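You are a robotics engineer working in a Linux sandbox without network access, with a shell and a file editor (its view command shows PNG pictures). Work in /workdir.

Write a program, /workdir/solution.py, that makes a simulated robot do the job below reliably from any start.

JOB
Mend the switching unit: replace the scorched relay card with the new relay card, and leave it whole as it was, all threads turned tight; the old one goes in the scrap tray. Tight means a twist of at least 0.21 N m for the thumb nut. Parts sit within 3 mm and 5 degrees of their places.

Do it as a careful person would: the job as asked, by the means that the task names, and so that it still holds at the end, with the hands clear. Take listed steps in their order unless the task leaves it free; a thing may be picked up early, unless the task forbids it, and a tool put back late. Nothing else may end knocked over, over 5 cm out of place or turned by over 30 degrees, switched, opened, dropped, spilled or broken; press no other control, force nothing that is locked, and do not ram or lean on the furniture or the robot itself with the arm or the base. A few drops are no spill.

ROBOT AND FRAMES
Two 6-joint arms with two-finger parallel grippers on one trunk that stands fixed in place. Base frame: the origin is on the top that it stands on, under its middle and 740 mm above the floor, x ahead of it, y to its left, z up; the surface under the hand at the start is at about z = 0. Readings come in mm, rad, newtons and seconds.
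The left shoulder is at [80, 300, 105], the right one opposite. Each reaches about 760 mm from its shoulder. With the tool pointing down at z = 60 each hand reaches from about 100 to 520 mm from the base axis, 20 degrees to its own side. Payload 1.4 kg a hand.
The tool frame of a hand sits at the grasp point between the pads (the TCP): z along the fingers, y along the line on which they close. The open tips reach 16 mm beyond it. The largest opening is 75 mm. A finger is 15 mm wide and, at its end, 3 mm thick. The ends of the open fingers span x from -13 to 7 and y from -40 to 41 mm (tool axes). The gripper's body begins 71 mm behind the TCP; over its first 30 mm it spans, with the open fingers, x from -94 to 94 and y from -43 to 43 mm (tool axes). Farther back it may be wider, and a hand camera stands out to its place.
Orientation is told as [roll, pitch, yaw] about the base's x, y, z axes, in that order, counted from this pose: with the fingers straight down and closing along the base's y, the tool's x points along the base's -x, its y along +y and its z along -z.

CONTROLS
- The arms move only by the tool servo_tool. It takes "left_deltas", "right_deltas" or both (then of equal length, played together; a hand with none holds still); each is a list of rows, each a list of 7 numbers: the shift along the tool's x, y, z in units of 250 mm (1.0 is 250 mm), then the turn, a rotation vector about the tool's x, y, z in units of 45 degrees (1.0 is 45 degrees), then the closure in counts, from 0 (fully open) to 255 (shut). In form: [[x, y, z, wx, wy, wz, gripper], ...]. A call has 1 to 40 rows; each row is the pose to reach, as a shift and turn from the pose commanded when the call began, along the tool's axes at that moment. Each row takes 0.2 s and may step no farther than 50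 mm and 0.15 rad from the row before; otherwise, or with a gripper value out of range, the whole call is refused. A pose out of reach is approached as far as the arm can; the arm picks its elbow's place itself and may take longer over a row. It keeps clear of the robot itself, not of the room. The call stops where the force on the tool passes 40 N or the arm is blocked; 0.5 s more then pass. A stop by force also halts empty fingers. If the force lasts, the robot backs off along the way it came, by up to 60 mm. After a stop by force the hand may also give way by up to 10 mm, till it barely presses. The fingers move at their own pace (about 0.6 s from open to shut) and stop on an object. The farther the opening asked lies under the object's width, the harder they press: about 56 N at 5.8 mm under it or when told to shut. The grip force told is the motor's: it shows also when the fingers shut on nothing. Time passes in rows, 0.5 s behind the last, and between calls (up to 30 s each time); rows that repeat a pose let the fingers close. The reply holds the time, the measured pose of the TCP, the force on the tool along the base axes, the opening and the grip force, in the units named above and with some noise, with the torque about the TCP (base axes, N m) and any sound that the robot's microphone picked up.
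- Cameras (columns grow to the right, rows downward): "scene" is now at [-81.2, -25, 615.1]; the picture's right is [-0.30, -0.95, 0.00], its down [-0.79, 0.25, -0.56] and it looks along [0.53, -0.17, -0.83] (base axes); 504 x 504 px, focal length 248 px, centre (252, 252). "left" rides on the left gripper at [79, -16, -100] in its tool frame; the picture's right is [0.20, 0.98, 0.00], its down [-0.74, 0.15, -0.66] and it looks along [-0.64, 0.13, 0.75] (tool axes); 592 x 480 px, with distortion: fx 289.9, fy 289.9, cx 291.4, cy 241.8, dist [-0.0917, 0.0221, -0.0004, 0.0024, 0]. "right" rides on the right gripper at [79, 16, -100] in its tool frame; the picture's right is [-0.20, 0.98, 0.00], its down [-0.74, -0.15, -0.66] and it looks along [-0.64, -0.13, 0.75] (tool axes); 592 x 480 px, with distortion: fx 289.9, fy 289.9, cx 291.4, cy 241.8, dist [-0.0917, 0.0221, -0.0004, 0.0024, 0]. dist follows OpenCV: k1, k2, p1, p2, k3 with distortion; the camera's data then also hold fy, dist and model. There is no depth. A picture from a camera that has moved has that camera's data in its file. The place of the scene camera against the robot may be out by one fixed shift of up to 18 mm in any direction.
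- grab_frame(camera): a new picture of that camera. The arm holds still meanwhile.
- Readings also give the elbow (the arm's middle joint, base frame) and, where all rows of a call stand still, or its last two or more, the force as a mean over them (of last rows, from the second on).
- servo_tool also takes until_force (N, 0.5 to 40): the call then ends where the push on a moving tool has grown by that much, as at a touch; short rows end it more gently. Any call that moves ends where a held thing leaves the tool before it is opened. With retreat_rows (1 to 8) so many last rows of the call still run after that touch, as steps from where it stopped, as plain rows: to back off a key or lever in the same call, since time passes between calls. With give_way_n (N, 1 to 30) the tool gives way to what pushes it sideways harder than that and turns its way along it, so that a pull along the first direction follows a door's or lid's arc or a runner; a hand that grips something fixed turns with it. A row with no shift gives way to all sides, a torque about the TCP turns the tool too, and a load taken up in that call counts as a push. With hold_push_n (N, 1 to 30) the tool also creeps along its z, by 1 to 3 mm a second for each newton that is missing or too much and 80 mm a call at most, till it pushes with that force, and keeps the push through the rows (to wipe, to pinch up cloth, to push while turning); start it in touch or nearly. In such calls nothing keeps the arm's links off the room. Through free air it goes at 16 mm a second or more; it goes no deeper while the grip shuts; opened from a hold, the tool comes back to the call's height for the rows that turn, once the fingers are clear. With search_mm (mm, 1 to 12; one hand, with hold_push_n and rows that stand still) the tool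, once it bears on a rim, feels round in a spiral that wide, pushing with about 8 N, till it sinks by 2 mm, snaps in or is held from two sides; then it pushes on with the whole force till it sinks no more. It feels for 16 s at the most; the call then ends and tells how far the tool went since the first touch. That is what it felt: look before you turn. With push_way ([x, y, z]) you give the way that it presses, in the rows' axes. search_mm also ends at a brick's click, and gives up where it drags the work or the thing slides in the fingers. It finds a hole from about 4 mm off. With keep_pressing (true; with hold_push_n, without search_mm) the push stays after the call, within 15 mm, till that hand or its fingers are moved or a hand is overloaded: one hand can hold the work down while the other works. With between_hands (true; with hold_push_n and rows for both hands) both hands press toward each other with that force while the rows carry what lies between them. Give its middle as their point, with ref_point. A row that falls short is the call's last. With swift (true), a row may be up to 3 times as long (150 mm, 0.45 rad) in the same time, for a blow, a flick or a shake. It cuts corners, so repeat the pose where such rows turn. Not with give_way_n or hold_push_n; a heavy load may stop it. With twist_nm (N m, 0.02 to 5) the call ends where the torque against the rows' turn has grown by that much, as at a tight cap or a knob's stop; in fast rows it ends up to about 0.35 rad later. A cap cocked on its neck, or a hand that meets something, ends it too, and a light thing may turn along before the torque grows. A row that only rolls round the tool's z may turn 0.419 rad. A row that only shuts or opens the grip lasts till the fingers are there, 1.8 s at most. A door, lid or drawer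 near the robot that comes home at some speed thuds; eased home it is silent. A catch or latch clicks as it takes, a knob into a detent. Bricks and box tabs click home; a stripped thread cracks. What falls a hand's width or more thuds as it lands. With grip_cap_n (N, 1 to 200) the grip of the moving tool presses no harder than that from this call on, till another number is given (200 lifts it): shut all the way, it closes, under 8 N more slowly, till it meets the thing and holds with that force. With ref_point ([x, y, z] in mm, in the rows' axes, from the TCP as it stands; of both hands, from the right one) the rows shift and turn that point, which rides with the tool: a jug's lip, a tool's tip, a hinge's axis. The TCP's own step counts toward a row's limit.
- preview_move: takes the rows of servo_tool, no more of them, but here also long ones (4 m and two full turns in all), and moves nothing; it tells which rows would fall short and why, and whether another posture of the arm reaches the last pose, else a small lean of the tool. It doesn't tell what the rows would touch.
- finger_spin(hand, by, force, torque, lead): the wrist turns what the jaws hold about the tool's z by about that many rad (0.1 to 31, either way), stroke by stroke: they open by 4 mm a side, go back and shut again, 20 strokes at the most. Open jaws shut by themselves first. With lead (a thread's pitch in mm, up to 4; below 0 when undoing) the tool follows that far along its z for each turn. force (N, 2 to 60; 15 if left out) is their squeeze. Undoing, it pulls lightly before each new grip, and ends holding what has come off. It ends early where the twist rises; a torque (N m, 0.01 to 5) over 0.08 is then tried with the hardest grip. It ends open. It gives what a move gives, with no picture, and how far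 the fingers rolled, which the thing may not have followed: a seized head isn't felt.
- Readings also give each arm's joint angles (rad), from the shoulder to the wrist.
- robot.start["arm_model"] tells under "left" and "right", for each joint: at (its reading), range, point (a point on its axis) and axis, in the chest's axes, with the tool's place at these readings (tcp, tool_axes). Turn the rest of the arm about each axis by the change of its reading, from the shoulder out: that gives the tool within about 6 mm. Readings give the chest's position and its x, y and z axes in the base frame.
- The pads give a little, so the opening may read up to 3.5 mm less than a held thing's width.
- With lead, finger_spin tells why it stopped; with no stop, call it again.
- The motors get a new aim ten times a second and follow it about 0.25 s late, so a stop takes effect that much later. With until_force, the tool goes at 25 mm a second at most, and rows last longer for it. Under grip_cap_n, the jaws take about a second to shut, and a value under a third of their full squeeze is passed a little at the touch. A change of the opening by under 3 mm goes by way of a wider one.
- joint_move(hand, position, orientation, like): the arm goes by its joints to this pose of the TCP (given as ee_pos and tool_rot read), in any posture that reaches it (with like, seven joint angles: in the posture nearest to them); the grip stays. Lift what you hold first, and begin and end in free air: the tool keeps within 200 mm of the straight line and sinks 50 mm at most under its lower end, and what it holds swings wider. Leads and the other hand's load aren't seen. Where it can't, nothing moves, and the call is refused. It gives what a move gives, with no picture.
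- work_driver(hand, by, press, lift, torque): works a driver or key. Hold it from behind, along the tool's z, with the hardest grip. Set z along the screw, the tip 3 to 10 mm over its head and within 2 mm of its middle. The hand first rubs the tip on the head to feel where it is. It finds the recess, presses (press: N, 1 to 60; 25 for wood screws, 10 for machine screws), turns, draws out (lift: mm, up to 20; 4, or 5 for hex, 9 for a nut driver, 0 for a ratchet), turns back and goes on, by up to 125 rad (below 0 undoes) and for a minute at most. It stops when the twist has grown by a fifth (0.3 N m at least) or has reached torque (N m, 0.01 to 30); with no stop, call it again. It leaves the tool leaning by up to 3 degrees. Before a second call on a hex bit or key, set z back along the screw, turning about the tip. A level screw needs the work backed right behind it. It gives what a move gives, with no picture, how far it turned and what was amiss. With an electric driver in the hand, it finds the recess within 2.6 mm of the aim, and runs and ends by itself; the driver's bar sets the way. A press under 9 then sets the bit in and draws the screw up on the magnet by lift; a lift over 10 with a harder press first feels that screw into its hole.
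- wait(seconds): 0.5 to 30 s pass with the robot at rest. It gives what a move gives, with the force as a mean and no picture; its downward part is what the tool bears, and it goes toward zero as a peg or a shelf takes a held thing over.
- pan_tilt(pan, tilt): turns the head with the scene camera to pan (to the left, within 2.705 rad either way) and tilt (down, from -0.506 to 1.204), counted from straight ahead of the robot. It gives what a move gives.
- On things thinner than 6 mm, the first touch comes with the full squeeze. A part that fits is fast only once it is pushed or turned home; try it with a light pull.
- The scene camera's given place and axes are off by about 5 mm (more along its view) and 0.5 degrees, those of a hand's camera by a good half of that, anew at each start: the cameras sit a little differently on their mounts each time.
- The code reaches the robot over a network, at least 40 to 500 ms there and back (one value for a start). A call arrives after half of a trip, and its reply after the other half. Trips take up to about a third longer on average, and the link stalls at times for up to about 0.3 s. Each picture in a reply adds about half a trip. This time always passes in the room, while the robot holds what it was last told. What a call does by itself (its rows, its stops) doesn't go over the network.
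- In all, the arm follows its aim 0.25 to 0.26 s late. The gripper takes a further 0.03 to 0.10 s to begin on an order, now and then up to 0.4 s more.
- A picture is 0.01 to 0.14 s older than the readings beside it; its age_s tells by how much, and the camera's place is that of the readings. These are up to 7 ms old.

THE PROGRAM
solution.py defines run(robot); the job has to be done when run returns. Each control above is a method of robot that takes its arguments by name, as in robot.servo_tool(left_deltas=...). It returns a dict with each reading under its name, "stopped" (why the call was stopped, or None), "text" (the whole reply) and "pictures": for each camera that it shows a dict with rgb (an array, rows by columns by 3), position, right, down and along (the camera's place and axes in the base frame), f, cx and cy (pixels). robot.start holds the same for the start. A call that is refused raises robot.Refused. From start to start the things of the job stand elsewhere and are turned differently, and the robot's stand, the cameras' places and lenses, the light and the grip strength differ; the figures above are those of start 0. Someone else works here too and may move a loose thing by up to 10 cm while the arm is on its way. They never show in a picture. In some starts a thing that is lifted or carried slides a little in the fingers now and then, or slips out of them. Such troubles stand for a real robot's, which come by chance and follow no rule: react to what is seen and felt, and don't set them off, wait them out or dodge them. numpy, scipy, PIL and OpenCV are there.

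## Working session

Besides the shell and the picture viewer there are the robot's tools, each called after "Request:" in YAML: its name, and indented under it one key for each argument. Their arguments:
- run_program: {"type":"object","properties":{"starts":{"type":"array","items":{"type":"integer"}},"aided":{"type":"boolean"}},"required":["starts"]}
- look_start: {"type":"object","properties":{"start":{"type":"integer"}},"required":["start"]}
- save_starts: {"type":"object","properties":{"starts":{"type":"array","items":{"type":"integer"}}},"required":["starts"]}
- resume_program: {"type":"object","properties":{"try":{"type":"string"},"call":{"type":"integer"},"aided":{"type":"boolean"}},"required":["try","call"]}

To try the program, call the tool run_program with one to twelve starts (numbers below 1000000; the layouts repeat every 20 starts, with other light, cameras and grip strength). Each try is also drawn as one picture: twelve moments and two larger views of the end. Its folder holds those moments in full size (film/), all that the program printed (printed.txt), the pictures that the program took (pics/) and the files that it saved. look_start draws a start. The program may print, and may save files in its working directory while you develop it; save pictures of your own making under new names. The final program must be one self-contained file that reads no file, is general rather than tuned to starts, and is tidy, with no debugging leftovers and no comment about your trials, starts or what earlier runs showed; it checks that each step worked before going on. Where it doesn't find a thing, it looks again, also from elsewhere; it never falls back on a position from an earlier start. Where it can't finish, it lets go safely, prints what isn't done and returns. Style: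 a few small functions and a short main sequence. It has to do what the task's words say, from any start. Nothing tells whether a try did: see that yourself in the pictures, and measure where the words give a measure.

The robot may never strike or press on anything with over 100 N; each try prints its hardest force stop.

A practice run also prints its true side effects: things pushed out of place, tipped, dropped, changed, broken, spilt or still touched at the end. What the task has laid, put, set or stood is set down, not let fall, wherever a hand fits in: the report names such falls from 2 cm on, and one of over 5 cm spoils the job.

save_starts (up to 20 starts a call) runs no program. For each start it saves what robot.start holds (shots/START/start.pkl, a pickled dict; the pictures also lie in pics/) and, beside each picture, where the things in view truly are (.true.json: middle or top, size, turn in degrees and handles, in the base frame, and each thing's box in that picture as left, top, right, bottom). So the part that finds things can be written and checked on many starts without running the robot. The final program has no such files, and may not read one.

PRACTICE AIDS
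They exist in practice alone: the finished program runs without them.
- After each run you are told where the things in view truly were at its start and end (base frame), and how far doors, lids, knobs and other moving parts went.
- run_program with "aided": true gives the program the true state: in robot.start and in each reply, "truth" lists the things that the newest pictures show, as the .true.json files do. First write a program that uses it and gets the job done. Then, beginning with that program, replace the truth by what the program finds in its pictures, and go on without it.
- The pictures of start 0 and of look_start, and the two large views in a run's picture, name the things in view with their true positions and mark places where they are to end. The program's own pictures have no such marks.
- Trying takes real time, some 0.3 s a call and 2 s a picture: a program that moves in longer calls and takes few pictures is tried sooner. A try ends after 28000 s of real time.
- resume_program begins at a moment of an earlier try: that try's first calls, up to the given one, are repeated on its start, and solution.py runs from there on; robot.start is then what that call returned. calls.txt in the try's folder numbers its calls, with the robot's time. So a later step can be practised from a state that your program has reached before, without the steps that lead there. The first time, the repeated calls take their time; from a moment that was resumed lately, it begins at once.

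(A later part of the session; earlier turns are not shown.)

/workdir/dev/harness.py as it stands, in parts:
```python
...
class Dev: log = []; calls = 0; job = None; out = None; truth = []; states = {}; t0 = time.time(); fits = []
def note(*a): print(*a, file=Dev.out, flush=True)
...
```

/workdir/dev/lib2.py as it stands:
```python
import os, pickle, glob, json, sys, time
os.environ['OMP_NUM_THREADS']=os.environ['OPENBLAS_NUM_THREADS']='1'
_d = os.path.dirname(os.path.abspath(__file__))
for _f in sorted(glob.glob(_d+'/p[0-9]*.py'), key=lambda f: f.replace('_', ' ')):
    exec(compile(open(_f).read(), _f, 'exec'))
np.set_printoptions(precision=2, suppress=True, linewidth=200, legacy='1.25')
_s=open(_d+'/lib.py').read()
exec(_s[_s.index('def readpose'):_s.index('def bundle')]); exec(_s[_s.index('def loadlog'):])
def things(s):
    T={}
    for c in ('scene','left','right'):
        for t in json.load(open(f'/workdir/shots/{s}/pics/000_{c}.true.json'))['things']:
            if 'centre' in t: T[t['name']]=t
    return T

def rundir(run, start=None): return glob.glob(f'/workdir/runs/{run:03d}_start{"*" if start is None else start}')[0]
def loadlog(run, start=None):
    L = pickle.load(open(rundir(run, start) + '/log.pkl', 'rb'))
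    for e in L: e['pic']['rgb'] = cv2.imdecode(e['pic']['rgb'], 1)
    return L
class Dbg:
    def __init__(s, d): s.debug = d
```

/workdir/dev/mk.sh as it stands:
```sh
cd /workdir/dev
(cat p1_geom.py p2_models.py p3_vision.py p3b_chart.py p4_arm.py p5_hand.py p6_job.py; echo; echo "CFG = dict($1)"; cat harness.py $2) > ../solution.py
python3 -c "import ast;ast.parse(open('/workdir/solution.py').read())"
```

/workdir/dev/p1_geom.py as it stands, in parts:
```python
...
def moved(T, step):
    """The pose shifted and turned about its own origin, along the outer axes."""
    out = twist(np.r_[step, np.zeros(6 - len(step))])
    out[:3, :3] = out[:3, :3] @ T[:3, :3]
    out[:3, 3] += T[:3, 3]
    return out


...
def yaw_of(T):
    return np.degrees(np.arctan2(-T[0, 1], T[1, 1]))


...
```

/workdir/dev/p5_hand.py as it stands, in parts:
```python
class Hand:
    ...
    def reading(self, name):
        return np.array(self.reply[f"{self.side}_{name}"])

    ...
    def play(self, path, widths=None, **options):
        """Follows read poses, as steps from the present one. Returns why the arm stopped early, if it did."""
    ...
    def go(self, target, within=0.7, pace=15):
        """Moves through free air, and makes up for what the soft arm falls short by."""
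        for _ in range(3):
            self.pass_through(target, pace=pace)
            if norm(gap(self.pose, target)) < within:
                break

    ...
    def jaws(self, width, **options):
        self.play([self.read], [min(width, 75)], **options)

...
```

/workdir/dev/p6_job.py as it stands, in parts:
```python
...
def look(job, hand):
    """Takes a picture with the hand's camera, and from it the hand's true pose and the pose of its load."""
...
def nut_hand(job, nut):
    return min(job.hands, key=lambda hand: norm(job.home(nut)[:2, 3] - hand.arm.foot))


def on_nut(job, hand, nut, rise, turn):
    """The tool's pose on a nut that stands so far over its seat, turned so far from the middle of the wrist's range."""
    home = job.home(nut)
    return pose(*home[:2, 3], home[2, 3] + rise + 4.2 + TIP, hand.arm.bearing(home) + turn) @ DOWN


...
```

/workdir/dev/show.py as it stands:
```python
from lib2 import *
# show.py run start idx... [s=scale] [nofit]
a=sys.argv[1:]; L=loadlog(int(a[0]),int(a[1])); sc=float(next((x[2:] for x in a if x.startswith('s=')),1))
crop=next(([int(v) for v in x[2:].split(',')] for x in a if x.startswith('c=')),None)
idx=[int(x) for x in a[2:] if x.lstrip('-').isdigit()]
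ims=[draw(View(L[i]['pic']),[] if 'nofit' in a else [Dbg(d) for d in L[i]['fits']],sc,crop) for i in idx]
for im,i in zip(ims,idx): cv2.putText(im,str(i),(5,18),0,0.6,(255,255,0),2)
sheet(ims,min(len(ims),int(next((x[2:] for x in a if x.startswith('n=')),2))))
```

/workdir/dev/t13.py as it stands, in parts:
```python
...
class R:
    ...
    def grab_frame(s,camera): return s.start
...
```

```bash
cd /workdir; sed -n '/step 9 /,/step 14 /p' runs/011_start4/dev.txt | sed 's/  */ /g' | cut -c1-190 | head -215
```

```text
==== step 9 put_in new relay card call 233 real 237 cpu 32
234 t434 R move<pass_through<rest 10 [ 215.3 -471.3 170.8 -0.4 -4. -47.6] F [-1.3, 1.6, -3.7] Mz 0.06 op 68.0 
235 t437 L move<pass_through<travel 13 [303.6 234.1 118.6 -0.3 -13.9 -77.6] F [2.7, 0.7, 4.2] Mz 0.0 op 74.8 
236 t438 L move<pass_through<go 3 [302.3 233.3 76.7 0.3 -14.2 -78.1] F [2.3, 2.0, 3.0] Mz -0.03 op 74.8 
237 PIC 38 left look<pick<put_in
 unit q0.51 n55 innov [ 2.6 2.6 0.1 0.5 -0.2 0.3]
 new relay card q0.50 n212 [ 52.4 326.1 3.6 -0.2 3.1 12.6] d [-2.5 -5.9 3.6 -0.8 2.9 0.6] err [-5. -3.8 1.8] true yaw 193.0 tilt 4
 new relay card q0.75 n326 [ 56.2 326.9 3.4 0.1 -3.4 -167.8] d [ 1.3 -5.1 3.4 -0.8 3.3 0.3] err [-1.1 -2.9 1.6] true yaw 193.0 tilt 4
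238 t443 L move<pass_through<travel 18 [300.7 223.7 117.9 -0.4 2.7 11.9] F [-0.5, 1.0, -1.1] Mz -0.02 op 71.1 
239 t445 L move<pass_through<go 5 [301.1 225.3 50.4 0.1 3.7 12.4] F [0.9, -0.4, 1.4] Mz -0.05 op 71.1 
240 t446 L move<pass_through<go 1 [301.9 225.7 47.8 -0.1 3.5 12.6] F [3.8, -0.7, 1.4] Mz 0.0 op 71.1 
241 PIC 39 left look<pick<put_in
 unit q0.00 n0 innov [ 0. 0. 0. -0. -0. 0.]
 new relay card q0.90 n441 [ 57.1 329.2 3.6 0.2 -3.6 -167.3] d [ 0.9 2.3 0.2 -0.1 0.2 0.4] err [-0.2 -0.6 1.8] true yaw 193.0 tilt 4
242 t447 L move<pass_through<go 2 [302.1 226.9 33.9 -0.1 3.5 12.6] F [-0.8, -1.6, 1.1] Mz 0.01 op 71.1 
243 t448 L jaws<take_hold<pick 1 [301.8 226.9 33.5 0. 3.5 12.7] F [-0.1, -0.4, 1.6] Mz 0.01 op 51.9 
244 t456 L move<pass_through<travel 33 [ 251.3 -100.1 132.8 2.3 0.5 -179.6] F [-1.1, 5.2, -4.5] Mz 0.06 op 51.9 
245 t457 L move<pass_through<go 4 [ 246.7 -101.5 82. 0.3 -0.1 179.9] F [0.0, 4.6, -0.2] Mz -0.09 op 51.9 
246 PIC 40 left look<line_up<put_in
 new relay card q0.68 n310 [-1.4 0.6 52.2 -0.1 0.3 -0.2] d [ 0.7 0.1 0. -0. 0.3 -0.1] err [-0.3 -0.4 -1.6] true yaw 0.0 tilt 0
 unit q0.87 n502 innov [ 0.4 -0. 0.8 -0.1 0.2 0.1]
247 t458 L move<pass_through<go 1 [ 246.6 -102.8 68.1 -0. -0.2 179.9] F [1.6, -3.7, 1.3] Mz -0.06 op 51.9 
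248 t459 L move<pass_through<go 1 [ 247.6 -101.3 64.3 -0.1 0.2 -179.7] F [0.9, -1.9, -1.3] Mz -0.02 op 51.9 
249 t460 L move<pass_through<go 1 [ 250.1 -103.2 69.7 0.4 0.3 -179.5] F [1.8, -5.9, 1.2] Mz 0.04 op 51.9 
250 PIC 41 left look<line_up<put_in
 new relay card q0.68 n309 [ 2.1 -1.2 40. -0.3 0.5 0.4] d [-0.1 0. 0.2 -0.2 0.5 0. ] err [2.2 0.9 0.3] true yaw 0.0 tilt 0
 unit q0.87 n554 innov [-2.1 -0.6 -0.5 0.1 -0.1 -0.2]
251 t461 L move<pass_through<go 1 [ 247.1 -101. 66.1 -0.4 0.8 180. ] F [-0.3, -0.7, -1.4] Mz 0.04 op 51.9 
252 t462 L move<pass_through<go 1 [ 248.4 -102.5 69.2 0.1 0.9 179.9] F [2.7, -10.2, 1.6] Mz 0.08 op 51.9 
253 t463 L move<pass_through<go 1 [ 247.6 -102.7 68.9 0. 0.9 179.9] F [0.5, -2.9, 0.6] Mz 0.04 op 51.9 
254 PIC 42 left look<line_up<put_in
 new relay card q0.69 n318 [-0.2 -0.5 39.2 -0.1 0. -0.1] d [-0.1 -0.1 -0.1 -0.1 0.1 0. ] err [-1.2 0.5 -0.6] true yaw 0.0 tilt 1
 unit q0.87 n546 innov [ 1. -0. 0.2 0.1 0. 0.1]
255 t464 L move<pass_through<go 1 [ 247.3 -102.4 68.5 -0.2 0.8 180. ] F [1.3, -2.4, -2.3] Mz -0.02 op 51.9 
256 PIC 43 left look<line_up<put_in
 new relay card q0.69 n317 [-0.5 -0.2 38.7 0.1 0.1 -0. ] d [-0. -0. -0.1 -0. 0. 0. ] err [-1.5 -0.2 -0. ] true yaw 0.0 tilt 1
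 unit q0.86 n547 innov [ 1.1 0.4 -0.3 -0.1 -0. 0.1]
257 t466 L move<press_home<put_in 5 [ 248.1 -101.6 59.1 0.5 0.9 179.9] F [-0.2, -0.1, 1.3] Mz 0.02 op 51.9 
258 PIC 44 left look<press_home<put_in
 new relay card q0.66 n288 [ 0.4 0.4 29.4 -0.2 -0.3 -0.5] d [ 0. 0.1 0.1 0.4 -0.2 -0.4] err [ 0.3 -0.6 -1.4] true yaw 0.0 tilt 1
 unit q0.85 n557 innov [-0.2 0.2 0.7 0. -0.1 0.1]
259 t468 L press_home<put_in 1 [ 247.9 -101.2 60.3 0.5 1. -180. ] F [0.1, -1.2, -0.6] Mz 0.01 op 51.9 
260 t468 L jaws<let_go<put_in 1 [ 248.3 -101.8 62.4 0.6 1.1 -179.9] F [0.8, -1.6, 0.4] Mz 0.01 op 67.8 
261 t470 L move<pass_through<go 2 [ 247.4 -101.6 90.3 0.3 1.1 -180. ] F [-2.0, 6.2, -2.8] Mz -0.04 op 67.8 
262 PIC 45 left look<put_in
 unit q0.89 n609 innov [ 0.3 -0.3 -0.5 -0.1 -0.1 0. ]
 new relay card q0.71 n354 [ 0.5 0.6 30.1 -0.1 -0.7 -0. ] d [ 0.3 -0.3 -0.6 0. -0.3 0.4] err [ 0.4 -0.4 0.3] true yaw 0.0 tilt 0
==== step 10 put_in left link plug call 262 real 267 cpu 36
263 t477 L move<pass_through<rest 30 [288.5 264.7 171.2 0.1 -1.9 -9. ] F [1.0, 0.9, 0.6] Mz -0.04 op 67.8 
264 t482 R move<pass_through<travel 24 [166.6 105.7 127.3 -0.9 -14.6 89.3] F [2.9, 6.9, 2.8] Mz -0.06 op 74.8 
265 t484 R move<pass_through<go 4 [161.9 101.9 76. -0.3 -12.8 89.7] F [-1.6, -4.7, -2.4] Mz 0.01 op 74.8 
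266 t484 R move<pass_through<go 1 [162.8 103.9 78.3 -0.4 -13.5 89.9] F [0.2, 2.8, -0.5] Mz -0.02 op 74.8 
267 PIC 46 right look<pick<put_in
 unit q1.00 n31 innov [ 0.1 -1.1 -0.2 -0.1 0. -0.1]
 left link plug q0.84 n128 [-82.9 210.7 -0. -0.5 -0.6 -0.3] d [-0.9 0.8 -1.2 -0.2 0.1 0.1] err [1. 0.8 0. ] true yaw 0.0 tilt 0
268 t486 R move<pass_through<go 3 [163.2 107.8 54.5 -0.7 -14.7 90.3] F [0.8, 0.1, 1.8] Mz 0.02 op 41.2 
269 t487 R move<pass_through<go 1 [162.6 105.1 46.2 -0.6 -13.6 90.2] F [0.9, 2.5, 0.2] Mz 0.02 op 41.2 
270 t488 R move<pass_through<go 1 [162.6 104.6 46.8 -0.3 -13.2 89.7] F [-2.7, -8.3, -2.4] Mz 0.09 op 41.2 
271 PIC 47 right look<pick<put_in
 unit q0.96 n26 innov [-0.1 -0.9 -0.3 0. 0. -0.1]
 left link plug q0.88 n135 [-82.6 211.4 -0.7 -0. -0.8 -0.2] d [ 0.3 0.8 -0.7 0.4 -0.2 0. ] err [ 1.2 1.4 -0.6] true yaw 0.0 tilt 0
272 t489 R move<pass_through<go 3 [162.5 105.2 28.4 -1.1 -14. 90.1] F [0.8, 1.4, 1.2] Mz -0.02 op 41.2 
273 t490 R jaws<take_hold<pick 1 [162.9 105.1 28.4 -1.1 -14. 90.1] F [0.6, 0.1, 0.9] Mz -0.01 op 23.5 
274 t493 R move<pass_through<travel 11 [246.4 -54.6 130.6 -0.5 -13.4 90.1] F [-1.9, -0.8, -1.7] Mz -0.07 op 23.5 
275 t494 R move<pass_through<go 3 [246.8 -54.3 92. -0.3 -14.3 89.9] F [2.1, 5.2, 1.8] Mz -0.05 op 23.5 
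276 t495 R move<pass_through<go 1 [245.4 -54.7 88. -0.2 -14.1 90.2] F [-0.7, -0.4, 0.9] Mz -0.05 op 23.5 
277 PIC 48 right look<line_up<put_in
 left link plug q0.89 n120 [-0.9 49.7 60.4 -0.5 0.5 0. ] d [-0.1 -1.8 1.5 -0.6 0.5 -0. ] err [0.2 0.8 0.4] true yaw 0.0 tilt 1
 unit q0.93 n256 innov [-0.1 -1.1 0.1 -0.1 0. -0. ]
278 t496 R move<pass_through<go 1 [246. -53.2 74.8 -0.7 -14.9 90.4] F [2.9, 2.0, 2.2] Mz 0.03 op 23.5 
279 t497 R move<pass_through<go 1 [245.5 -53.1 73.4 -0.6 -14.6 90.4] F [-1.6, -3.0, -1.8] Mz 0.06 op 23.5 
280 t498 R move<pass_through<go 1 [245.7 -51.6 74.5 -0.6 -14.9 90.4] F [-1.1, -3.4, -1.1] Mz 0.04 op 23.5 
281 PIC 49 right look<line_up<put_in
 left link plug q0.88 n109 [-0.5 53.9 46.7 1. 0.5 0.5] d [-0.1 0.8 -0.3 0.7 0.4 0.4] err [-0.4 0.7 -0.2] true yaw 0.0 tilt 1
 unit q0.91 n244 innov [ 0.6 -0.1 0.1 -0. -0. -0. ]
282 t499 R move<pass_through<go 1 [246.6 -52.6 74.4 -1.3 -14.1 90.2] F [-2.7, -3.9, -2.2] Mz -0.02 op 23.5 
283 t500 R move<pass_through<go 1 [247.1 -52.6 74. -1.2 -13.7 89.9] F [-1.2, -1.3, -1.0] Mz 0.02 op 23.5 
284 t500 R move<pass_through<go 1 [246.5 -52.3 74. -1.1 -13.7 89.9] F [0.5, 0.5, -0.2] Mz 0.0 op 23.5 
285 PIC 50 right look<line_up<put_in
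 left link plug q0.86 n105 [ 0.5 53.2 45.7 -0.3 0.4 0. ] d [ 0. 0.5 -0.5 -0.1 0.3 0.2] err [ 0.6 0.2 -1.3] true yaw -1.0 tilt 0
 unit q0.92 n244 innov [-0.3 0.2 0.1 0.1 -0. -0. ]
286 t502 R move<pass_through<go 1 [246.4 -52.5 74.4 -1.1 -13.8 89.9] F [1.7, 0.9, -1.9] Mz -0.01 op 23.5 
287 t502 R move<pass_through<go 1 [245. -54.2 76.6 -1.3 -14.1 89.9] F [1.3, 1.2, 0.2] Mz -0.01 op 23.5 
288 t503 R move<pass_through<go 1 [244.3 -54.6 75.4 -1.5 -13.9 89.9] F [1.0, 0.9, 1.1] Mz -0.01 op 23.5 
289 PIC 51 right look<line_up<put_in
 left link plug q0.89 n107 [-1.6 51.1 47. -0. 0.3 -0.1] d [-0.1 0.1 -0. 0.1 0.3 -0. ] err [ 0.4 1.1 -0.9] true yaw 0.0 tilt 0
 unit q0.90 n246 innov [-0.1 -0.1 -0.1 -0. 0. 0.1]
290 t506 R move<press_home<put_in 8 [245.7 -52.9 64.1 -2. -14.2 90.1] F [1.9, 1.4, 9.7] Mz 0.07 op 23.5 snap 
291 PIC 52 right look<press_home<put_in
 left link plug q0.87 n95 [-0. 53.4 35.5 0.5 0.1 0.1] d [-0.1 0.5 -0.3 0.2 0.3 0.1] err [ 0. 1.3 -1.5] true yaw 0.0 tilt 1
 unit q0.89 n240 innov [-0.1 -0.1 0.3 0.1 0. 0. ]
292 t507 R press_home<put_in 1 [245.3 -53.2 65.1 -2. -14.3 90.3] F [-0.4, -1.5, -3.5] Mz 0.04 op 23.5 
293 t508 R jaws<let_go<put_in 1 [246.9 -53. 65.5 -2.4 -14.5 90.4] F [0.5, -1.9, -0.2] Mz -0.01 op 38.8 
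294 t509 R move<pass_through<go 2 [246.9 -53.8 92.7 -2. -13.9 90.1] F [-0.1, -0.5, -2.0] Mz -0.01 op 38.8 
295 PIC 53 right look<put_in
 unit q0.92 n265 innov [-0.1 0.4 -0.6 -0.2 0. 0. ]
 left link plug q0.94 n129 [-0. 52.3 36.6 -0.1 0.6 -0.2] d [ 0.4 -0.9 0.2 -0.7 0.4 -0.4] err [ 0.1 0.3 -0.3] true yaw 0.0 tilt 0
==== step 11 put_in right link plug call 295 real 296 cpu 38
296 t514 R move<pass_through<rest 24 [ 215.1 -469.5 170.8 0.5 -3.6 -47.2] F [-2.8, 2.4, -3.2] Mz 0.03 op 38.8 
297 t519 L move<pass_through<travel 18 [ 151. -223.3 123. 0.4 -26.5 -89.2] F [3.0, -11.5, 2.9] Mz 0.07 op 75.0 
298 t520 L move<pass_through<go 4 [ 149.4 -222.2 71.8 -0.5 -25.2 -89.6] F [0.2, -4.0, 1.6] Mz 0.05 op 75.0 
299 t521 L move<pass_through<go 1 [ 148.4 -222.5 75.7 -0.1 -25.6 -90.1] F [0.8, -5.2, 1.2] Mz -0.02 op 75.0 
300 PIC 54 left look<pick<put_in
 unit q0.87 n204 innov [ 0.6 -0.5 -0.5 0.3 0.2 0.1]
 right link plug q0.89 n137 [ -97.2 -127. -2.2 0.1 0.4 -0. ] d [-0.2 -0.3 -0.4 -0. 0.4 -0.1] err [ 0.9 -3. -2.2] true yaw 0.0 tilt 0
301 t523 L move<pass_through<go 2 [ 150.2 -223.2 61. -0.2 -25.9 -90. ] F [-0.2, -3.0, 0.7] Mz 0.0 op 40.9 left hand out of reach, approached as far as the arm can: row 2 (row 2: the arm woul
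302 t524 L move<pass_through<go 2 [ 150.8 -224.2 48.5 -0.1 -26.3 -90. ] F [1.9, -7.4, 2.6] Mz 0.01 op 40.9 
303 t525 L move<pass_through<go 1 [ 149.6 -222.2 44.7 -0.5 -25.9 -89.7] F [0.7, -2.4, 1.1] Mz -0.03 op 40.9 
304 PIC 55 left look<pick<put_in
 unit q0.85 n173 innov [-1.3 0.2 0.4 -0.1 -0.3 -0.2]
 right link plug q0.93 n143 [ -97. -127.1 -1.8 -0.2 -0.1 0.2] d [ 0.3 -0.1 0.4 -0.2 -0.5 0.2] err [ 1. -3. -1.7] true yaw 0.0 tilt 0
305 t526 L move<pass_through<go 3 [ 148.1 -224.2 32.2 -0.1 -26.4 -89.8] F [0.1, -1.8, 1.0] Mz -0.01 op 40.9 
306 t527 L move<pass_through<go 1 [ 148.4 -223.4 27.3 -0.2 -26.3 -89.5] F [0.1, -5.9, 2.1] Mz -0.06 op 40.9 
307 t528 L move<pass_through<go 1 [ 149. -222.7 26.5 0.2 -26.2 -89.6] F [1.7, -8.6, 2.8] Mz -0.01 op 40.9 
308 t528 L jaws<take_hold<pick 1 [ 149. -222.1 25.8 0.2 -26. -89.5] F [-0.4, 2.5, 0.5] Mz 0.0 op 22.7 
309 t531 L move<pass_through<travel 9 [ 245.9 -147.2 123.1 0.1 -24.8 -89.5] F [3.5, -10.7, 4.3] Mz 0.1 op 22.7 
310 t532 L move<pass_through<go 3 [ 245.5 -148.3 87.2 0.1 -25.9 -89.6] F [1.9, -5.1, 2.2] Mz 0.05 op 22.7 
311 PIC 56 left look<line_up<put_in
 right link plug q0.85 n113 [ -0.6 -52.5 60. 0.1 0.1 -0.5] d [-0.2 0.9 0.2 0.2 0.1 -0.5] err [ 0.5 -1.6 -1. ] true yaw 0.0 tilt 0
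 unit q0.93 n257 innov [-0.4 0.8 0.2 -0. -0. 0. ]
312 t533 L move<pass_through<go 1 [ 244.8 -146.9 73.8 0.2 -26.3 -89.6] F [-3.5, 6.9, -2.4] Mz 0.01 op 22.7 
313 t534 L move<pass_through<go 1 [ 245.4 -148.6 76.9 0.2 -26.6 -89.4] F [-2.5, 1.6, -1.0] Mz -0.05 op 22.7 
314 t535 L move<pass_through<go 1 [ 246.2 -148.2 77.4 0.3 -26.2 -89.2] F [-0.5, -0.1, -0.1] Mz -0.01 op 22.7 
315 PIC 57 left look<line_up<put_in
 right link plug q0.83 n113 [ 0.2 -52.5 50.1 -0. 0.1 -0.2] d [-0.1 0.1 -0. 0.2 0.2 -0.2] err [ 0.2 -0.5 -0.9] true yaw 0.0 tilt 0
 unit q0.91 n259 innov [-0. 0. -0.2 -0.1 0. -0.1]
316 t538 L move<press_home<put_in 9 [ 245.8 -148.6 62.9 0.2 -26.5 -89.3] F [1.5, -4.2, 5.0] Mz 0.02 op 22.7 snap 
317 PIC 58 left look<press_home<put_in
 right link plug q0.80 n93 [ -0.7 -53. 35.8 -0.5 0.9 -0.2] d [-0.4 0.1 0.2 -0.2 0.8 0. ] err [-0.5 -0.8 -1.2] true yaw 1.0 tilt 0
 unit q0.89 n242 innov [ 0.6 0. 0.5 -0.2 -0. 0. ]
318 t539 L press_home<put_in 1 [ 246.7 -148.4 63.7 0.2 -26.7 -89.3] F [-0.9, 4.4, -1.9] Mz 0.0 op 22.7 
319 t540 L jaws<let_go<put_in 1 [ 246.6 -147.4 63.1 0.4 -26.2 -89.1] F [-0.8, 0.6, -0.4] Mz -0.02 op 38.8 
320 t541 L move<pass_through<go 3 [ 247.6 -146.7 90.5 0.4 -25.8 -88.9] F [-0.4, 2.1, -1.0] Mz 0.01 op 38.8 
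321 PIC 59 left look<put_in
 unit q0.92 n271 innov [-0.7 -0.4 -0.4 0.2 -0. 0. ]
 right link plug q0.84 n109 [ -0.4 -52.3 36.7 -0.4 1.3 0.1] d [-0.6 0.6 0. 0.3 0.4 0.3] err [-0.1 -0.2 -0.2] true yaw 1.0 tilt 0
==== step 12 put_in guard call 321 real 317 cpu 40
322 t545 L move<pass_through<rest 15 [286.9 262.5 170.5 -0.3 -2.2 -8.5] F [-3.9, -1.1, -3.6] Mz 0.1 op 38.8 
323 t550 R move<pass_through<travel 24 [ 128.2 -103. 121.6 0.5 -0.7 89.4] F [-0.2, 2.3, 1.7] Mz -0.06 op 75.4 
324 t552 R move<pass_through<go 4 [ 124.8 -102.9 65.9 0.5 -0.5 90.3] F [0.7, 0.5, 0.9] Mz -0.04 op 75.4 
325 PIC 60 right look<pick<put_in
 unit q0.94 n176 innov [ 0.3 -0.7 0.5 0.1 0.1 -0.1]
 guard q1.00 n292 [-120.1 43.7 -0.8 0.4 0.9 0.1] d [-0. -0.5 0. -0. 0.5 -0.1] err [-0.1 -0.3 -0.8] true yaw 0.0 tilt 0
326 t554 R move<pass_through<go 3 [ 126.2 -103.9 27.2 1. -0.7 90.5] F [-0.7, -1.3, 1.8] Mz -0.03 op 75.4 
327 PIC 61 right look<pick<put_in
 unit q0.95 n98 innov [-0.2 0.7 -0.5 -0.2 0. 0.2]
 guard q1.00 n256 [-119.1 43.5 -0.9 0.4 0.6 -0.2] d [ 1. -0.2 -0.1 -0. -0.3 -0.3] err [ 1. -0.5 -0.9] true yaw 0.0 tilt 0
328 t555 R move<pass_through<go 2 [ 127.2 -102.8 15.6 0.9 -0.2 90.3] F [-0.3, 0.6, 3.6] Mz 0.02 op 75.4 
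329 t556 R move<pass_through<go 1 [ 127.2 -102.8 15.6 0.7 -0.5 89.9] F [0.1, 2.2, 1.8] Mz 0.03 op 75.3 
330 t556 R move<pass_through<go 1 [ 126.7 -103. 15.7 0.6 -0.6 90. ] F [2.2, 4.6, 0.7] Mz 0.09 op 75.4 
331 t558 R jaws<take_hold<pick 1 [ 126.9 -103.1 15.6 0.3 -0.6 89.8] F [1.4, 4.9, 2.5] Mz 0.02 op 55.4 
332 t561 R move<pass_through<travel 12 [ 242.6 -151. 117. -0.2 0.3 89.6] F [-2.0, -1.8, -1.4] Mz -0.06 op 55.4 
333 t562 R move<pass_through<go 1 [ 247.9 -146.3 117.3 -0. 0.1 90. ] F [-2.2, -1.6, -2.6] Mz 0.03 op 55.4 
334 PIC 62 right look<line_up<put_in
 guard q0.98 n248 [ 1.6 -0.4 97.7 -4.4 -0.1 0.2] d [-0.2 -0.3 -2.5 -4. -0.4 0.1] err [ 0.6 -0.1 -0.3] true yaw 0.0 tilt 4
 unit q0.75 n418 innov [-0.5 0.8 -0.4 0. -0.1 0.1]
335 t563 R move<pass_through<go 1 [ 247.3 -147. 104.1 0.2 -3.9 90.1] F [4.1, 4.9, 1.3] Mz -0.04 op 55.4 
336 t564 R move<pass_through<go 1 [ 246.7 -148.2 104. 0.1 -3.9 89.8] F [1.4, 1.5, -1.2] Mz 0.01 op 55.4 
337 t564 R move<pass_through<go 1 [ 246.5 -147. 104.2 0.1 -4.5 89.9] F [0.5, 1.5, -0.5] Mz 0.01 op 55.4 
338 PIC 63 right look<line_up<put_in
 guard q0.97 n252 [ 0.3 0.3 88. 0.1 -0.3 -0. ] d [ 0.1 0. -0.2 -0.1 -0.3 -0. ] err [ 0.3 1.3 -1. ] true yaw 0.0 tilt 0
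 unit q0.77 n432 innov [ 0.1 -0.3 -0. -0.2 -0. 0. ]
339 t567 R move<press_home<put_in 10 [ 245.8 -146.5 79. -0.4 -4.8 89.9] F [2.4, 1.5, 2.4] Mz 0.03 op 55.4 
340 PIC 64 right look<press_home<put_in
 guard q0.97 n234 [-0.3 0.8 62.9 0.2 -0.9 0. ] d [-0.1 -0. -0.1 -0.3 -0.1 0.1] err [-0.4 1.8 -1.1] true yaw 0.0 tilt 1
 unit q0.86 n431 innov [ 0.5 -0.8 0.1 -0. 0.1 -0.2]
341 t568 R press_home<put_in 1 [ 246.5 -147.8 79.4 -0.4 -4.8 89.5] F [0.3, 0.4, -1.5] Mz 0.01 op 55.4 
342 t570 R jaws<let_go<put_in 1 [ 246.5 -147.4 79.6 -0.4 -4.8 89.5] F [-0.8, -0.6, -0.7] Mz -0.03 op 71.1 
343 t571 R move<pass_through<go 3 [ 247.4 -146.7 109.4 -0.4 -4.9 89.6] F [-1.9, -2.6, -3.5] Mz 0.0 op 71.1 
344 PIC 65 right look<put_in
 unit q0.84 n450 innov [ 0.1 0.6 -0.5 0.1 -0.2 0.1]
 guard q0.97 n260 [ 0.4 -0.1 62.8 0.2 -0.2 -0.2] d [-0.2 0.4 -0.5 -0. 0.6 0.1] err [ 0.4 -0.1 -1.2] true yaw 0.0 tilt 0
==== step 13 screw_on left thumb nut call 344 real 335 cpu 42
345 t578 R move<pass_through<travel 29 [ 89.6 107.6 122.4 0.9 1.4 -29.8] F [-0.3, -4.6, -1.9] Mz 0.04 op 74.7 
346 t579 R move<pass_through<go 4 [ 88.7 105.2 72.1 -0.3 0.9 -30.4] F [-0.9, -4.1, -0.8] Mz 0.01 op 74.7 
347 PIC 66 right look<pick<screw_on
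 unit q0.96 n107 innov [-0.1 0.3 -0.7 0. -0. -0. ]
 left thumb nut q0.99 n97 [-155.2 209.7 0.8 0.4 1.6 -30.5] d [ 1.4 1.1 -0. 0.4 0.6 -0.4] err [-0. -0.4 -0.1] true yaw -40.0 tilt 0
348 t581 R move<pass_through<go 3 [ 91.3 108.9 38.9 0.7 1.4 -30.5] F [-1.8, 2.7, 3.2] Mz -0.07 op 47.2 
349 t581 R move<pass_through<go 1 [ 91.5 105.6 34.7 0.4 1.2 -30.6] F [-0.2, 2.2, 0.4] Mz -0.01 op 47.2 
350 t582 R move<pass_through<go 1 [ 91.2 106.9 36.2 0.3 1.6 -30.6] F [-0.3, 5.3, 0.3] Mz -0.04 op 47.2 
351 PIC 67 right look<pick<screw_on
 unit q0.00 n0 innov [-0. 0. -0. -0. 0. 0.]
 left thumb nut q0.97 n95 [-154. 209.9 1.6 0.6 2.1 -30.7] d [ 1.2 0.2 0.8 0.4 0.3 -0.1] err [ 1.2 -0.2 0.7] true yaw -40.0 tilt 0
352 t584 R move<pass_through<go 2 [ 91.6 106.4 20.8 0.5 2.3 -30.4] F [-0.6, 1.7, 0.7] Mz -0.02 op 47.2 
353 t584 R move<pass_through<go 1 [ 92. 106.1 20.1 0.4 2.1 -30.4] F [-0.2, -0.6, 1.2] Mz -0.06 op 47.2 
354 t585 R move<pass_through<go 1 [ 92.9 107.6 18.9 0.8 2.2 -30.7] F [1.0, 5.2, 0.5] Mz 0.06 op 47.2 
355 t587 R jaws<take_hold<pick 1 [ 92.7 107.8 19.1 0.6 2.3 -30.6] F [-0.8, -0.2, 0.3] Mz -0.01 op 28.2 
356 t595 R move<pass_through<travel 37 [245.4 -5.6 118.8 0.4 -0.2 162.7] F [-0.1, -0.7, -2.0] Mz -0.09 op 28.2 
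357 t596 R move<pass_through<go 1 [245.5 -5.4 117.9 0.2 0.4 162.8] F [-0.1, -2.0, -1.0] Mz 0.01 op 28.2 
358 PIC 68 right look<line_up<screw_on
 left thumb nut q0.79 n74 [ -0.3 96.8 100.6 0.1 1.4 162.7] d [-0.2 -0.8 0.2 -0.3 -1.1 -0. ] err [ 0.5 0.8 -0.3] true yaw 152.0 tilt 2
 unit q0.63 n246 innov [-0.6 -0. -0.4 -0.3 -0.2 0. ]
359 t596 R move<pass_through<go 1 [245.6 -4.7 107.9 -0. -0.6 163.1] F [-0.4, 0.8, 0.8] Mz -0.05 op 28.2 
360 t597 R move<pass_through<go 1 [247. -4. 106.9 -0.2 -1. 162.7] F [-2.6, -1.6, 1.9] Mz -0.11 op 28.2 
361 t598 R move<pass_through<go 1 [245.1 -4.2 104.6 -0.1 -1.1 162.9] F [-0.7, -3.4, -0.4] Mz 0.03 op 28.2 
362 PIC 69 right look<line_up<screw_on
 left thumb nut q0.82 n73 [ -0.7 97.9 87.9 -0.1 -0.1 162.7] d [ 0.3 -0.3 0.6 -0.2 0.1 -0. ] err [-0.7 -0.2 0. ] true yaw 152.0 tilt 3
 unit q0.75 n262 innov [ 0.2 -0. -0. -0.3 -0.3 0. ]
363 t600 R move<press_home<screw_on 5 [246.1 -4.1 96.1 0.3 -0.8 162.8] F [-0.7, 0.8, 2.4] Mz 0.03 op 28.4 
364 PIC 70 right look<press_home<screw_on
 left thumb nut q0.91 n85 [ 0.9 97.4 79.5 0.5 3.5 162.7] d [ 0.6 -0.3 0.2 -1.1 -3.1 0. ] err [ 0.5 -0.4 0.6] true yaw 152.0 tilt 0
 unit q0.74 n249 innov [-0.9 0.5 0. 0. -0.1 0.1]
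365 t601 R press_home<screw_on 1 [244.5 -3.7 96.1 0.3 -0.8 163. ] F [-1.2, -3.2, -1.4] Mz 0.07 op 28.4 
366 t602 R jaws<screw_on 1 [245. -3.8 96.2 0.3 -0.7 162.8] F [-0.4, -0.3, 0.2] Mz 0.02 op 28.4 
367 t604 R screw_on 10 [245.2 -3.7 96.1 -0. 0.4 -45.9] F [2.6, 1.2, 4.8] Mz 0.1 op 28.3 
368 t608 R screw_on 11 [249. -3.2 94.7 0.3 0.2 161.4] F [3.6, 7.1, 2.2] Mz -0.09 op 48.3 
369 t609 R move<pass_through<go 1 [245.5 -3.5 97.9 -0.2 0.2 162.7] F [0.4, 1.9, 0.7] Mz 0.0 op 48.3 
370 PIC 71 right look<screw_on
 unit q0.76 n260 innov [ 0.8 -0.2 -0.2 -0.1 -0.1 -0.1]
 left thumb nut q0.99 n97 [ -0. 98.1 78.8 0.3 3.6 162.8] d [ 0.6 0.2 -0.8 0.1 -0.1 0. ] err [-0.5 0.3 -0.2] true yaw -57.0 tilt 0
371 t610 R jaws<screw_on 1 [245.8 -3.8 97.4 -0.2 0.1 162.9] F [-0.4, 1.6, -0.1] Mz 0.0 op 28.7 
372 t613 R screw_on 10 [245.1 -4. 97.3 -0.1 -0.2 -46.8] F [-1.5, -1.4, 0.1] Mz 0.13 op 28.7 
373 t616 R screw_on 11 [248.1 -5.6 94.2 0.1 -0.1 162.2] F [3.7, 7.2, 1.1] Mz -0.07 op 47.4 
374 t617 R move<pass_through<go 1 [245.5 -4.3 95.4 -0. 0.1 162.7] F [0.4, 1.5, 0.7] Mz -0.05 op 47.4 
```

```bash
cd /workdir; for s in 4 2; do sed -n '/step 13 /,$p' runs/011_start$s/dev.txt | sed 's/  */ /g' | grep -E "step|[LR] screw_on.*op 2|thumb nut q" | sed -E 's/ d \[[^]]*\]//' | cut -c1-230 | awk '/thumb nut q/{printf "   nut %s\n", substr($0, index($0,"[")); next}{print}' | grep -B9 "step 1[45]"; done
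```

```text
   nut [ 0.6 97.8 74.7 0.1 4.1 162.9] err [ 0.1 -0. 0.8] true yaw 127.0 tilt 0
406 t666 R screw_on 10 [244.8 -3.8 92.8 -0.2 0.4 -46.3] F [2.6, 1.0, -0.1] Mz 0.11 op 28.2 
   nut [ 0.4 97.8 74.1 0.1 3.8 162.9] err [-0.1 -0.1 0.2] true yaw -83.0 tilt 0
411 t674 R screw_on 10 [245.3 -4.2 92.3 0.1 0.1 -46.2] F [2.9, 2.8, 0.5] Mz 0.12 op 26.8 
   nut [ 0.5 97.8 73.6 0.2 3.8 162.9] err [ 0. -0.1 0.7] true yaw 68.0 tilt 0
416 t689 R screw_on 30 [245.6 -4.3 91.5 -0. 0.2 -46.3] F [1.2, 1.6, 0.3] Mz 0.08 op 28.7 
   nut [ 0.4 97.8 72.6 -0. 3.9 162.9] err [-0.1 -0.1 0.7] true yaw 218.0 tilt 0
422 t700 R screw_on 30 [246.1 -5.4 91.8 -0.3 0.1 76.2] F [-1.0, 1.2, 0.5] Mz -0.09 op 27.8 stopped in row 14 (right hand): the torque grew by the amount asked; the commanded pose is now the measured one
   nut [ 0.3 97.6 71.9 1.1 1.7 162.8] err [ 0.1 -0.2 0. ] true yaw 135.0 tilt 0
==== step 14 screw_on right thumb nut call 425 real 412 cpu 47
--
   nut [ 0.2 -98.2 73.7 1.5 2.6 163.3] err [-0.1 0. -0.2] true yaw 159.0 tilt 0
494 t800 R screw_on 10 [ 245.7 -199.9 94.2 -0. -0.2 -76.4] F [3.4, 0.9, 3.6] Mz 0.11 op 27.0 
   nut [ 0. -98.1 72.7 1.3 2.8 163.3] err [-0.3 0.1 -1.2] true yaw -52.0 tilt 0
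499 t808 R screw_on 10 [ 245.6 -199.6 92. -0.2 0. -76. ] F [2.9, 0.8, 1.5] Mz 0.13 op 28.5 
   nut [ 0.2 -98.1 72. 1.3 2.8 163.3] err [-0.1 0.1 -0.9] true yaw 99.0 tilt 0
504 t820 R screw_on 30 [ 245.2 -199.1 92.4 -0. 0.1 -75.9] F [-2.7, -0.6, -0.5] Mz 0.08 op 28.3 
   nut [ 0.1 -98.2 71.6 1.3 3. 163.3] err [-0.2 0. -0.4] true yaw 251.0 tilt 0
509 t829 R screw_on 30 [ 246.2 -200.1 91.5 -0.3 0. 46.6] F [0.4, -0.7, 1.0] Mz -0.02 op 27.1 stopped in row 14 (right hand): the torque grew by the amount asked; the commanded pose is now the measured one
   nut [ 0.2 -98.1 71.8 1.9 0.8 163.2] err [ 0.2 0.1 -0.1] true yaw 162.0 tilt 0
==== step 15 <lambda> call 512 real 492 cpu 52
   nut [ -0. 97.8 74.5 -1.1 -2. -42.5] err [-0.1 0. 0.6] true yaw -2.0 tilt 0
398 t662 L screw_on 10 [ 350.6 151.3 91.4 -0.1 0.4 -132. ] F [4.8, -4.1, 0.1] Mz 0.07 op 28.3 
   nut [ -0. 97.5 73.9 -0.9 -2. -42.5] err [-0.1 -0.3 -0. ] true yaw 149.0 tilt 0
403 t670 L screw_on 10 [ 350.6 152.1 92.4 0.1 -0.1 -131.9] F [6.0, -3.4, 3.6] Mz 0.1 op 27.2 
   nut [ -0.1 97.6 73.1 -0.9 -2. -42.5] err [-0.2 -0.1 0.2] true yaw -63.0 tilt 0
408 t682 L screw_on 30 [ 350.6 152.1 90.3 -0.1 -0.4 -132. ] F [1.8, -1.5, 0.2] Mz 0.07 op 28.6 
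   nut [ -0. 97.4 72.4 -0.6 -1.7 -42.5] err [-0.2 -0.4 0.5] true yaw 87.0 tilt 0
413 t692 L screw_on 30 [351.4 151.7 91.8 -0.4 -0.3 -0.7] F [3.4, -1.1, 2.1] Mz -0.11 op 28.3 stopped in row 13 (left hand): the torque grew by the amount asked; the commanded pose is now the measured one
   nut [ 0. 97.7 72. -1.5 -0.2 -42.5] err [ 0.1 -0.1 0.1] true yaw 9.0 tilt 0
==== step 14 screw_on right thumb nut call 416 real 396 cpu 44
--
   nut [ 0.5 -98.1 73.8 0. 3.2 146.2] err [ 0.1 0.1 -0.1] true yaw 125.0 tilt 0
473 t785 R screw_on 10 [351.7 -46.7 93.4 -0.2 -0.4 -63.8] F [8.5, 5.9, 3.0] Mz 0.09 op 27.0 
   nut [ 0.5 -98.2 73.4 0.1 3. 146.2] err [ 0.2 0. -0.5] true yaw -86.0 tilt 0
478 t793 R screw_on 10 [350.7 -45.5 92.8 -0.3 0. -63.5] F [-3.6, -3.4, 0.1] Mz 0.13 op 28.2 
   nut [ 0.4 -98.2 72.6 0.2 3. 146.2] err [ 0.1 0.1 -0.3] true yaw 64.0 tilt 0
483 t807 R screw_on 30 [350.4 -44.4 92. -0.3 0. -63.3] F [0.8, 0.7, 1.1] Mz 0.08 op 28.4 
   nut [ 0.2 -97.9 71.8 -0.4 3. 146.2] err [-0.1 0.3 -0.1] true yaw 216.0 tilt 0
489 t818 R screw_on 30 [351.5 -44.8 91.4 -0.5 -0.3 64.1] F [0.8, -0.1, 0.1] Mz -0.06 op 26.7 stopped in row 13 (right hand): the torque grew by the amount asked; the commanded pose is now the measured one
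   nut [ 0.4 -98.2 71.7 0.9 1.9 146.2] err [ 0.3 0. -0.2] true yaw 132.0 tilt 0
==== step 15 <lambda> call 492 real 467 cpu 48
```

```bash
cd /workdir; grep -B14 TROUBLE runs/011_start7/dev.txt | sed 's/  */ /g' | cut -c1-190;  grep -B17 TROUBLE runs/011_start12/dev.txt | sed 's/  */ /g' | cut -c1-190; grep -h "out of reach" runs/011_*/dev.txt | cut -c1-400; cd dev; python3 show.py 11 12 38 39
```

```text
309 t510 L move<pass_through<go 1 [341.8 47.4 73.3 -0.7 -14.6 -88.2] F [0.6, -1.7, 1.0] Mz 0.03 op 23.3 
310 PIC 57 left look<line_up<put_in
 right link plug q0.76 n90 [ -1.2 -50.5 47.7 0.2 0.6 0.3] d [-0.5 0.9 0.7 0.1 0.7 0.3] err [-1.1 2.4 1.7] true yaw 1.0 tilt 1
 unit q0.94 n245 innov [ 0.1 -0.1 -0. -0. -0.1 -0.1]
311 t512 L move<press_home<put_in 8 [340.9 46.5 63.3 0.2 -15. -88.6] F [5.9, -3.9, 9.4] Mz -0.16 op 23.3 snap 
312 PIC 58 left look<press_home<put_in
 right link plug q0.78 n86 [ -1.8 -52.4 37.1 -0.2 0.4 0.1] d [-0.1 -0.8 -0.5 0.1 0.6 0. ] err [-1.7 -0.4 0.2] true yaw 1.0 tilt 1
 unit q0.90 n236 innov [ 1.2 1.5 0.4 -0.1 0. 0.2]
313 t513 L press_home<put_in 1 [343.4 49.3 64. -0.1 -15. -88.2] F [-6.1, 4.0, -1.1] Mz 0.06 op 22.9 
314 t515 L jaws<let_go<put_in 1 [343. 48.9 64.1 -0.1 -15. -88.2] F [0.2, -0.6, -1.0] Mz 0.01 op 39.0 
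315 t516 L move<pass_through<go 2 [344.9 47.5 90.3 -0.2 -15.1 -88.1] F [4.2, -5.4, 1.1] Mz 0.06 op 39.0 
316 PIC 59 left look<put_in
 unit q0.89 n251 innov [-1.1 -1.5 -0.5 0.3 0.2 -0.2]
 right link plug q0.89 n118 [ -0.7 -49.4 39.3 0.7 1.1 0.4] d [-1.3 0.2 1.4 0.8 0.5 -0. ] err [-0.5 2.4 2.3] true yaw 1.0 tilt 0
!!!! TROUBLE the right link plug does not sit in its place
230 t475 R move<pass_through<rest 12 [ 265.2 -405.6 171.2 0.1 -0.5 -27.8] F [-4.1, 4.1, -4.8] Mz -0.1 op 43.2 
231 t478 L move<pass_through<travel 8 [327. 329.4 117.2 0.2 -13.6 -24.9] F [2.6, 1.8, 2.0] Mz 0.06 op 74.8 
232 t479 L move<pass_through<go 3 [325.2 327.2 78.7 -0. -14.6 -25.5] F [1.2, 1.0, 0.9] Mz 0.0 op 74.8 
233 PIC 38 left look<pick<put_in
 unit q0.88 n97 innov [ 0.3 0.3 -1.9 -0.8 0.6 0.2]
 new relay card q0.50 n216 [ -9.7 347.1 8.2 -4. 5.6 60.9] d [ -2.7 -10.2 8.2 -6.8 -1. -3.4] err [-1.8 -2.6 2.3] true yaw 241.0 tilt 7
 new relay card q0.78 n345 [ -7.8 350.8 7.9 3.8 -5. -119.1] d [-0.8 -6.5 7.9 -6.2 -1.1 -3.4] err [0.1 1. 2.1] true yaw 241.0 tilt 7
234 t485 L move<pass_through<travel 18 [330.4 321.8 116.8 -4.2 18.5 60. ] F [-1.0, -0.3, -1.7] Mz -0.02 op 70.9 
235 t486 L move<pass_through<go 5 [327.3 321.4 53.5 -3.7 19.2 60.5] F [0.3, -0.3, 0.9] Mz -0.03 op 70.9 
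236 t487 L move<pass_through<go 1 [328. 322.5 51.2 -3.6 19.4 60.6] F [0.4, -0.4, 0.2] Mz 0.0 op 70.9 
237 PIC 39 left look<pick<put_in
 unit q0.00 n0 innov [-0. -0. 0. 0. -0. 0.]
 new relay card q0.82 n405 [ -10.4 351.9 9. 3.8 -5.2 -118.6] d [-2.6 1.1 1.1 -0.2 0.1 0.5] err [-2.5 2.2 3.2] true yaw 241.0 tilt 7
238 t489 L move<pass_through<go 2 [327. 324.1 40.6 -4.2 19.3 60.5] F [-0.1, -0.2, 1.1] Mz 0.01 op 70.9 
239 t490 L move<pass_through<go 1 [324.9 323.8 37.3 -4. 19.4 60.8] F [3.9, 2.0, 0.2] Mz -0.01 op 70.9 
240 t491 L move<pass_through<go 1 [324.9 324. 37.9 -4. 19.3 60.8] F [0.5, -0.1, -1.2] Mz -0.01 op 70.9 
241 t493 L jaws<take_hold<pick 1 [325.3 324.6 37.7 -3.9 19. 61. ] F [1.8, 0.1, 0.3] Mz -0.02 op 68.6 
!!!! TROUBLE the fingers did not get hold of the new relay card
301 t523 L move<pass_through<go 2 [ 150.2 -223.2   61.    -0.2  -25.9  -90. ] F [-0.2, -3.0, 0.7] Mz 0.0 op 40.9   left hand out of reach, approached as far as the arm can: row 2 (row 2: the arm would meet the robot's body; short by 14.0 mm and 0.0 rad)
```

View /workdir/pics/a.png

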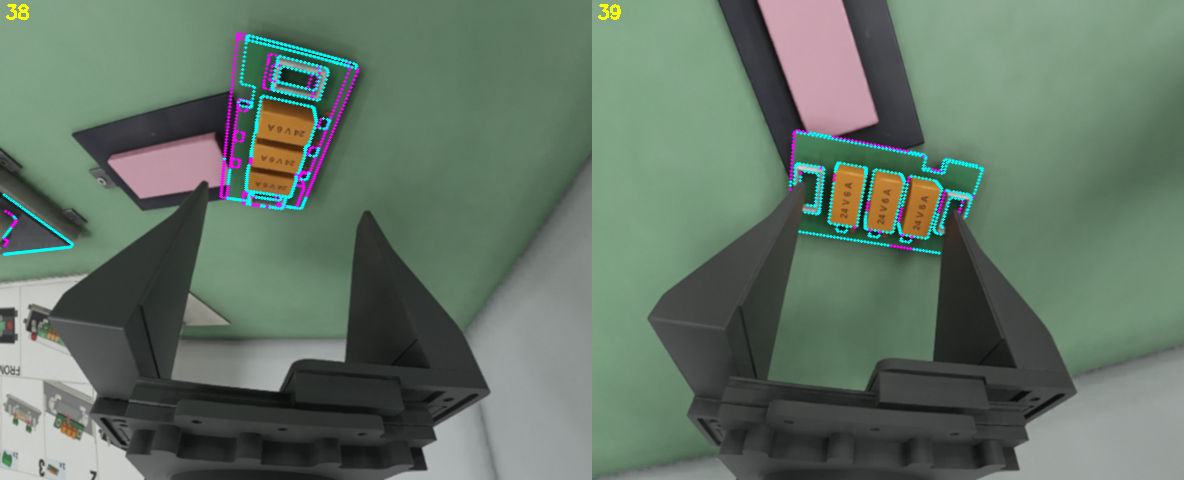

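```bash
cd /workdir/dev; cat > e5.py <<'E'

def torque_test(job, nut):
    hand = nut_hand(job, nut)
    hand.width = 48
    hand.go(on_nut(job, hand, nut, 22, 100), within=3); look(job, hand)
    hand.go(on_nut(job, hand, nut, 0, 100))
    hand.jaws(0)
    for k in range(40):
        hand.play([moved(hand.read, [0, 0, 0, 0, 0, -3])])
        job.robot.grab_frame(camera='right')
        t = [t for t in Dev.truth if t['name'] == 'thumb nut' and t['centre'][2] > 50]
        note('TQ', k, round(yaw_of(hand.read), 1), hand.reading('moment')[2], hand.reading('opening'), hand.reading('finger_force'), [x['yaw'] for x in t], hand.reply.get('heard'))
def extra(job, steps):
    return steps[:14] + [(torque_test, job.nuts[0])]
E
sh mk.sh "resume=(11,4,14)" e5.py
```

```text
(no output)
```

Request:
resume_program:
  try: "011_start4"
  call: 425
  aided: true

```text
start 4: the program ran to its end; ended at 745 s after 86 calls; force stops 0; side effects: su nut0 is still touched; picture: runs/012_start4/film.png
truly, at the start (base frame, mm): relay card middle [296.0, 238.0, 13.0], turned 103.0 degrees; clear guard middle [238.0, -92.0, 68.0], turned -90.0 degrees; link plug middle [238.0, -40.0, 50.0], turned -90.0 degrees; thumb nut middle [238.0, 6.0, 79.0], turned -90.0 degrees; link plug middle [238.0, -144.0, 50.0], turned -90.0 degrees; thumb nut middle [238.0, -190.0, 79.0], turned -90.0 degrees; scorched relay card middle [238.0, -92.0, 41.0], turned -90.0 degrees; scrap tray top [191.0, -411.0, 4.0], turned -92.0 degrees; scrap tray middle [191.0, -411.0, 15.0], turned -92.0 degrees; leaflet middle [448.0, -72.0, 133.0], turned -100.0 degrees
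truly, at the end (base frame, mm): relay card middle [238.0, -92.0, 41.0], turned -90.0 degrees; clear guard middle [238.0, -92.0, 68.0], turned -90.0 degrees; link plug middle [238.0, -40.0, 50.0], turned -90.0 degrees; thumb nut middle [238.0, 6.0, 79.0], turned 8.0 degrees; link plug middle [238.0, -144.0, 50.0], turned -89.0 degrees; thumb nut middle [260.0, -290.0, 8.0], turned -128.0 degrees; scorched relay card middle [191.0, -411.0, 15.0], turned -92.0 degrees; leaflet middle [448.0, -72.0, 133.0], turned -100.0 degrees; scrap tray middle [191.0, -411.0, 15.0], turned -92.0 degrees
calls 511 pics 41 real 335 cpu 2 last step 15
```

```bash
cd /workdir; grep TQ runs/012*/dev.txt; grep -m1 -A25 "422" runs/011_start4/calls.txt | head -5 | cut -c1-600
```

```text
TQ 0 158.7 0.19 26.9 59.1 [45.0] None
TQ 1 156.7 0.37 26.8 58.6 [43.0] None
TQ 2 153.7 0.4 26.8 59.0 [40.0] None
TQ 3 151.1 0.43 26.8 59.1 [38.0] None
TQ 4 148.3 0.53 26.8 59.2 [35.0] None
TQ 5 146.1 0.64 26.8 59.2 [33.0] None
TQ 6 143.7 0.84 26.9 59.3 [31.0] None
TQ 7 141.2 0.74 26.9 58.6 [29.0] None
TQ 8 138.3 1.0 27.1 58.8 [27.0] None
TQ 9 135.6 0.82 27.1 59.3 [24.0] None
TQ 10 133.3 0.9 27.1 58.7 [22.0] None
TQ 11 130.7 1.01 27.1 58.4 [20.0] None
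TQ 12 128.2 1.06 27.2 59.3 [17.0] None
TQ 13 125.3 1.06 27.2 58.8 [15.0] None
TQ 14 122.5 1.22 27.4 59.1 [13.0] None
TQ 15 119.9 1.34 27.4 58.7 [12.0] None
TQ 16 116.8 1.29 27.8 59.3 [11.0] None
TQ 17 114.3 1.29 27.8 58.9 [11.0] None
TQ 18 110.8 1.2 28.3 58.9 [11.0] None
TQ 19 107.2 1.01 28.4 58.9 [10.0] None
TQ 20 103.6 1.0 28.4 59.4 [10.0] None
TQ 21 100.2 0.97 28.4 58.9 [10.0] None
TQ 22 96.8 0.81 28.3 58.9 [10.0] None
TQ 23 92.4 0.74 28.3 59.0 [10.0] None
TQ 24 89.0 0.66 28.3 59.0 [10.0] None
TQ 25 85.1 0.38 27.7 58.5 [9.0] None
TQ 26 81.6 0.44 26.9 58.7 [9.0] None
TQ 27 79.4 0.57 27.1 58.8 [9.0] None
TQ 28 77.7 0.67 27.0 58.8 [9.0] None
TQ 29 76.4 0.94 27.0 59.3 [9.0] None
TQ 30 74.8 1.15 26.8 58.3 [9.0] None
TQ 31 72.5 1.21 27.1 59.0 [9.0] None
TQ 32 69.2 1.18 27.2 59.1 [8.0] None
TQ 33 65.4 1.29 27.7 58.7 [8.0] None
TQ 34 61.6 0.97 27.5 58.7 [8.0] None
TQ 35 58.0 0.9 27.7 58.9 [8.0] None
TQ 36 50.9 0.33 26.3 58.4 [8.0] None
TQ 37 47.7 0.38 26.0 59.1 [8.0] None
TQ 38 45.0 0.34 25.4 59.1 [8.0] None
TQ 39 42.8 0.48 25.2 58.4 [8.0] None
225 422.4 s servo_tool
226 424.0 s servo_tool
227 424.0 s grab_frame
228 425.4 s servo_tool
229 427.0 s servo_tool
```

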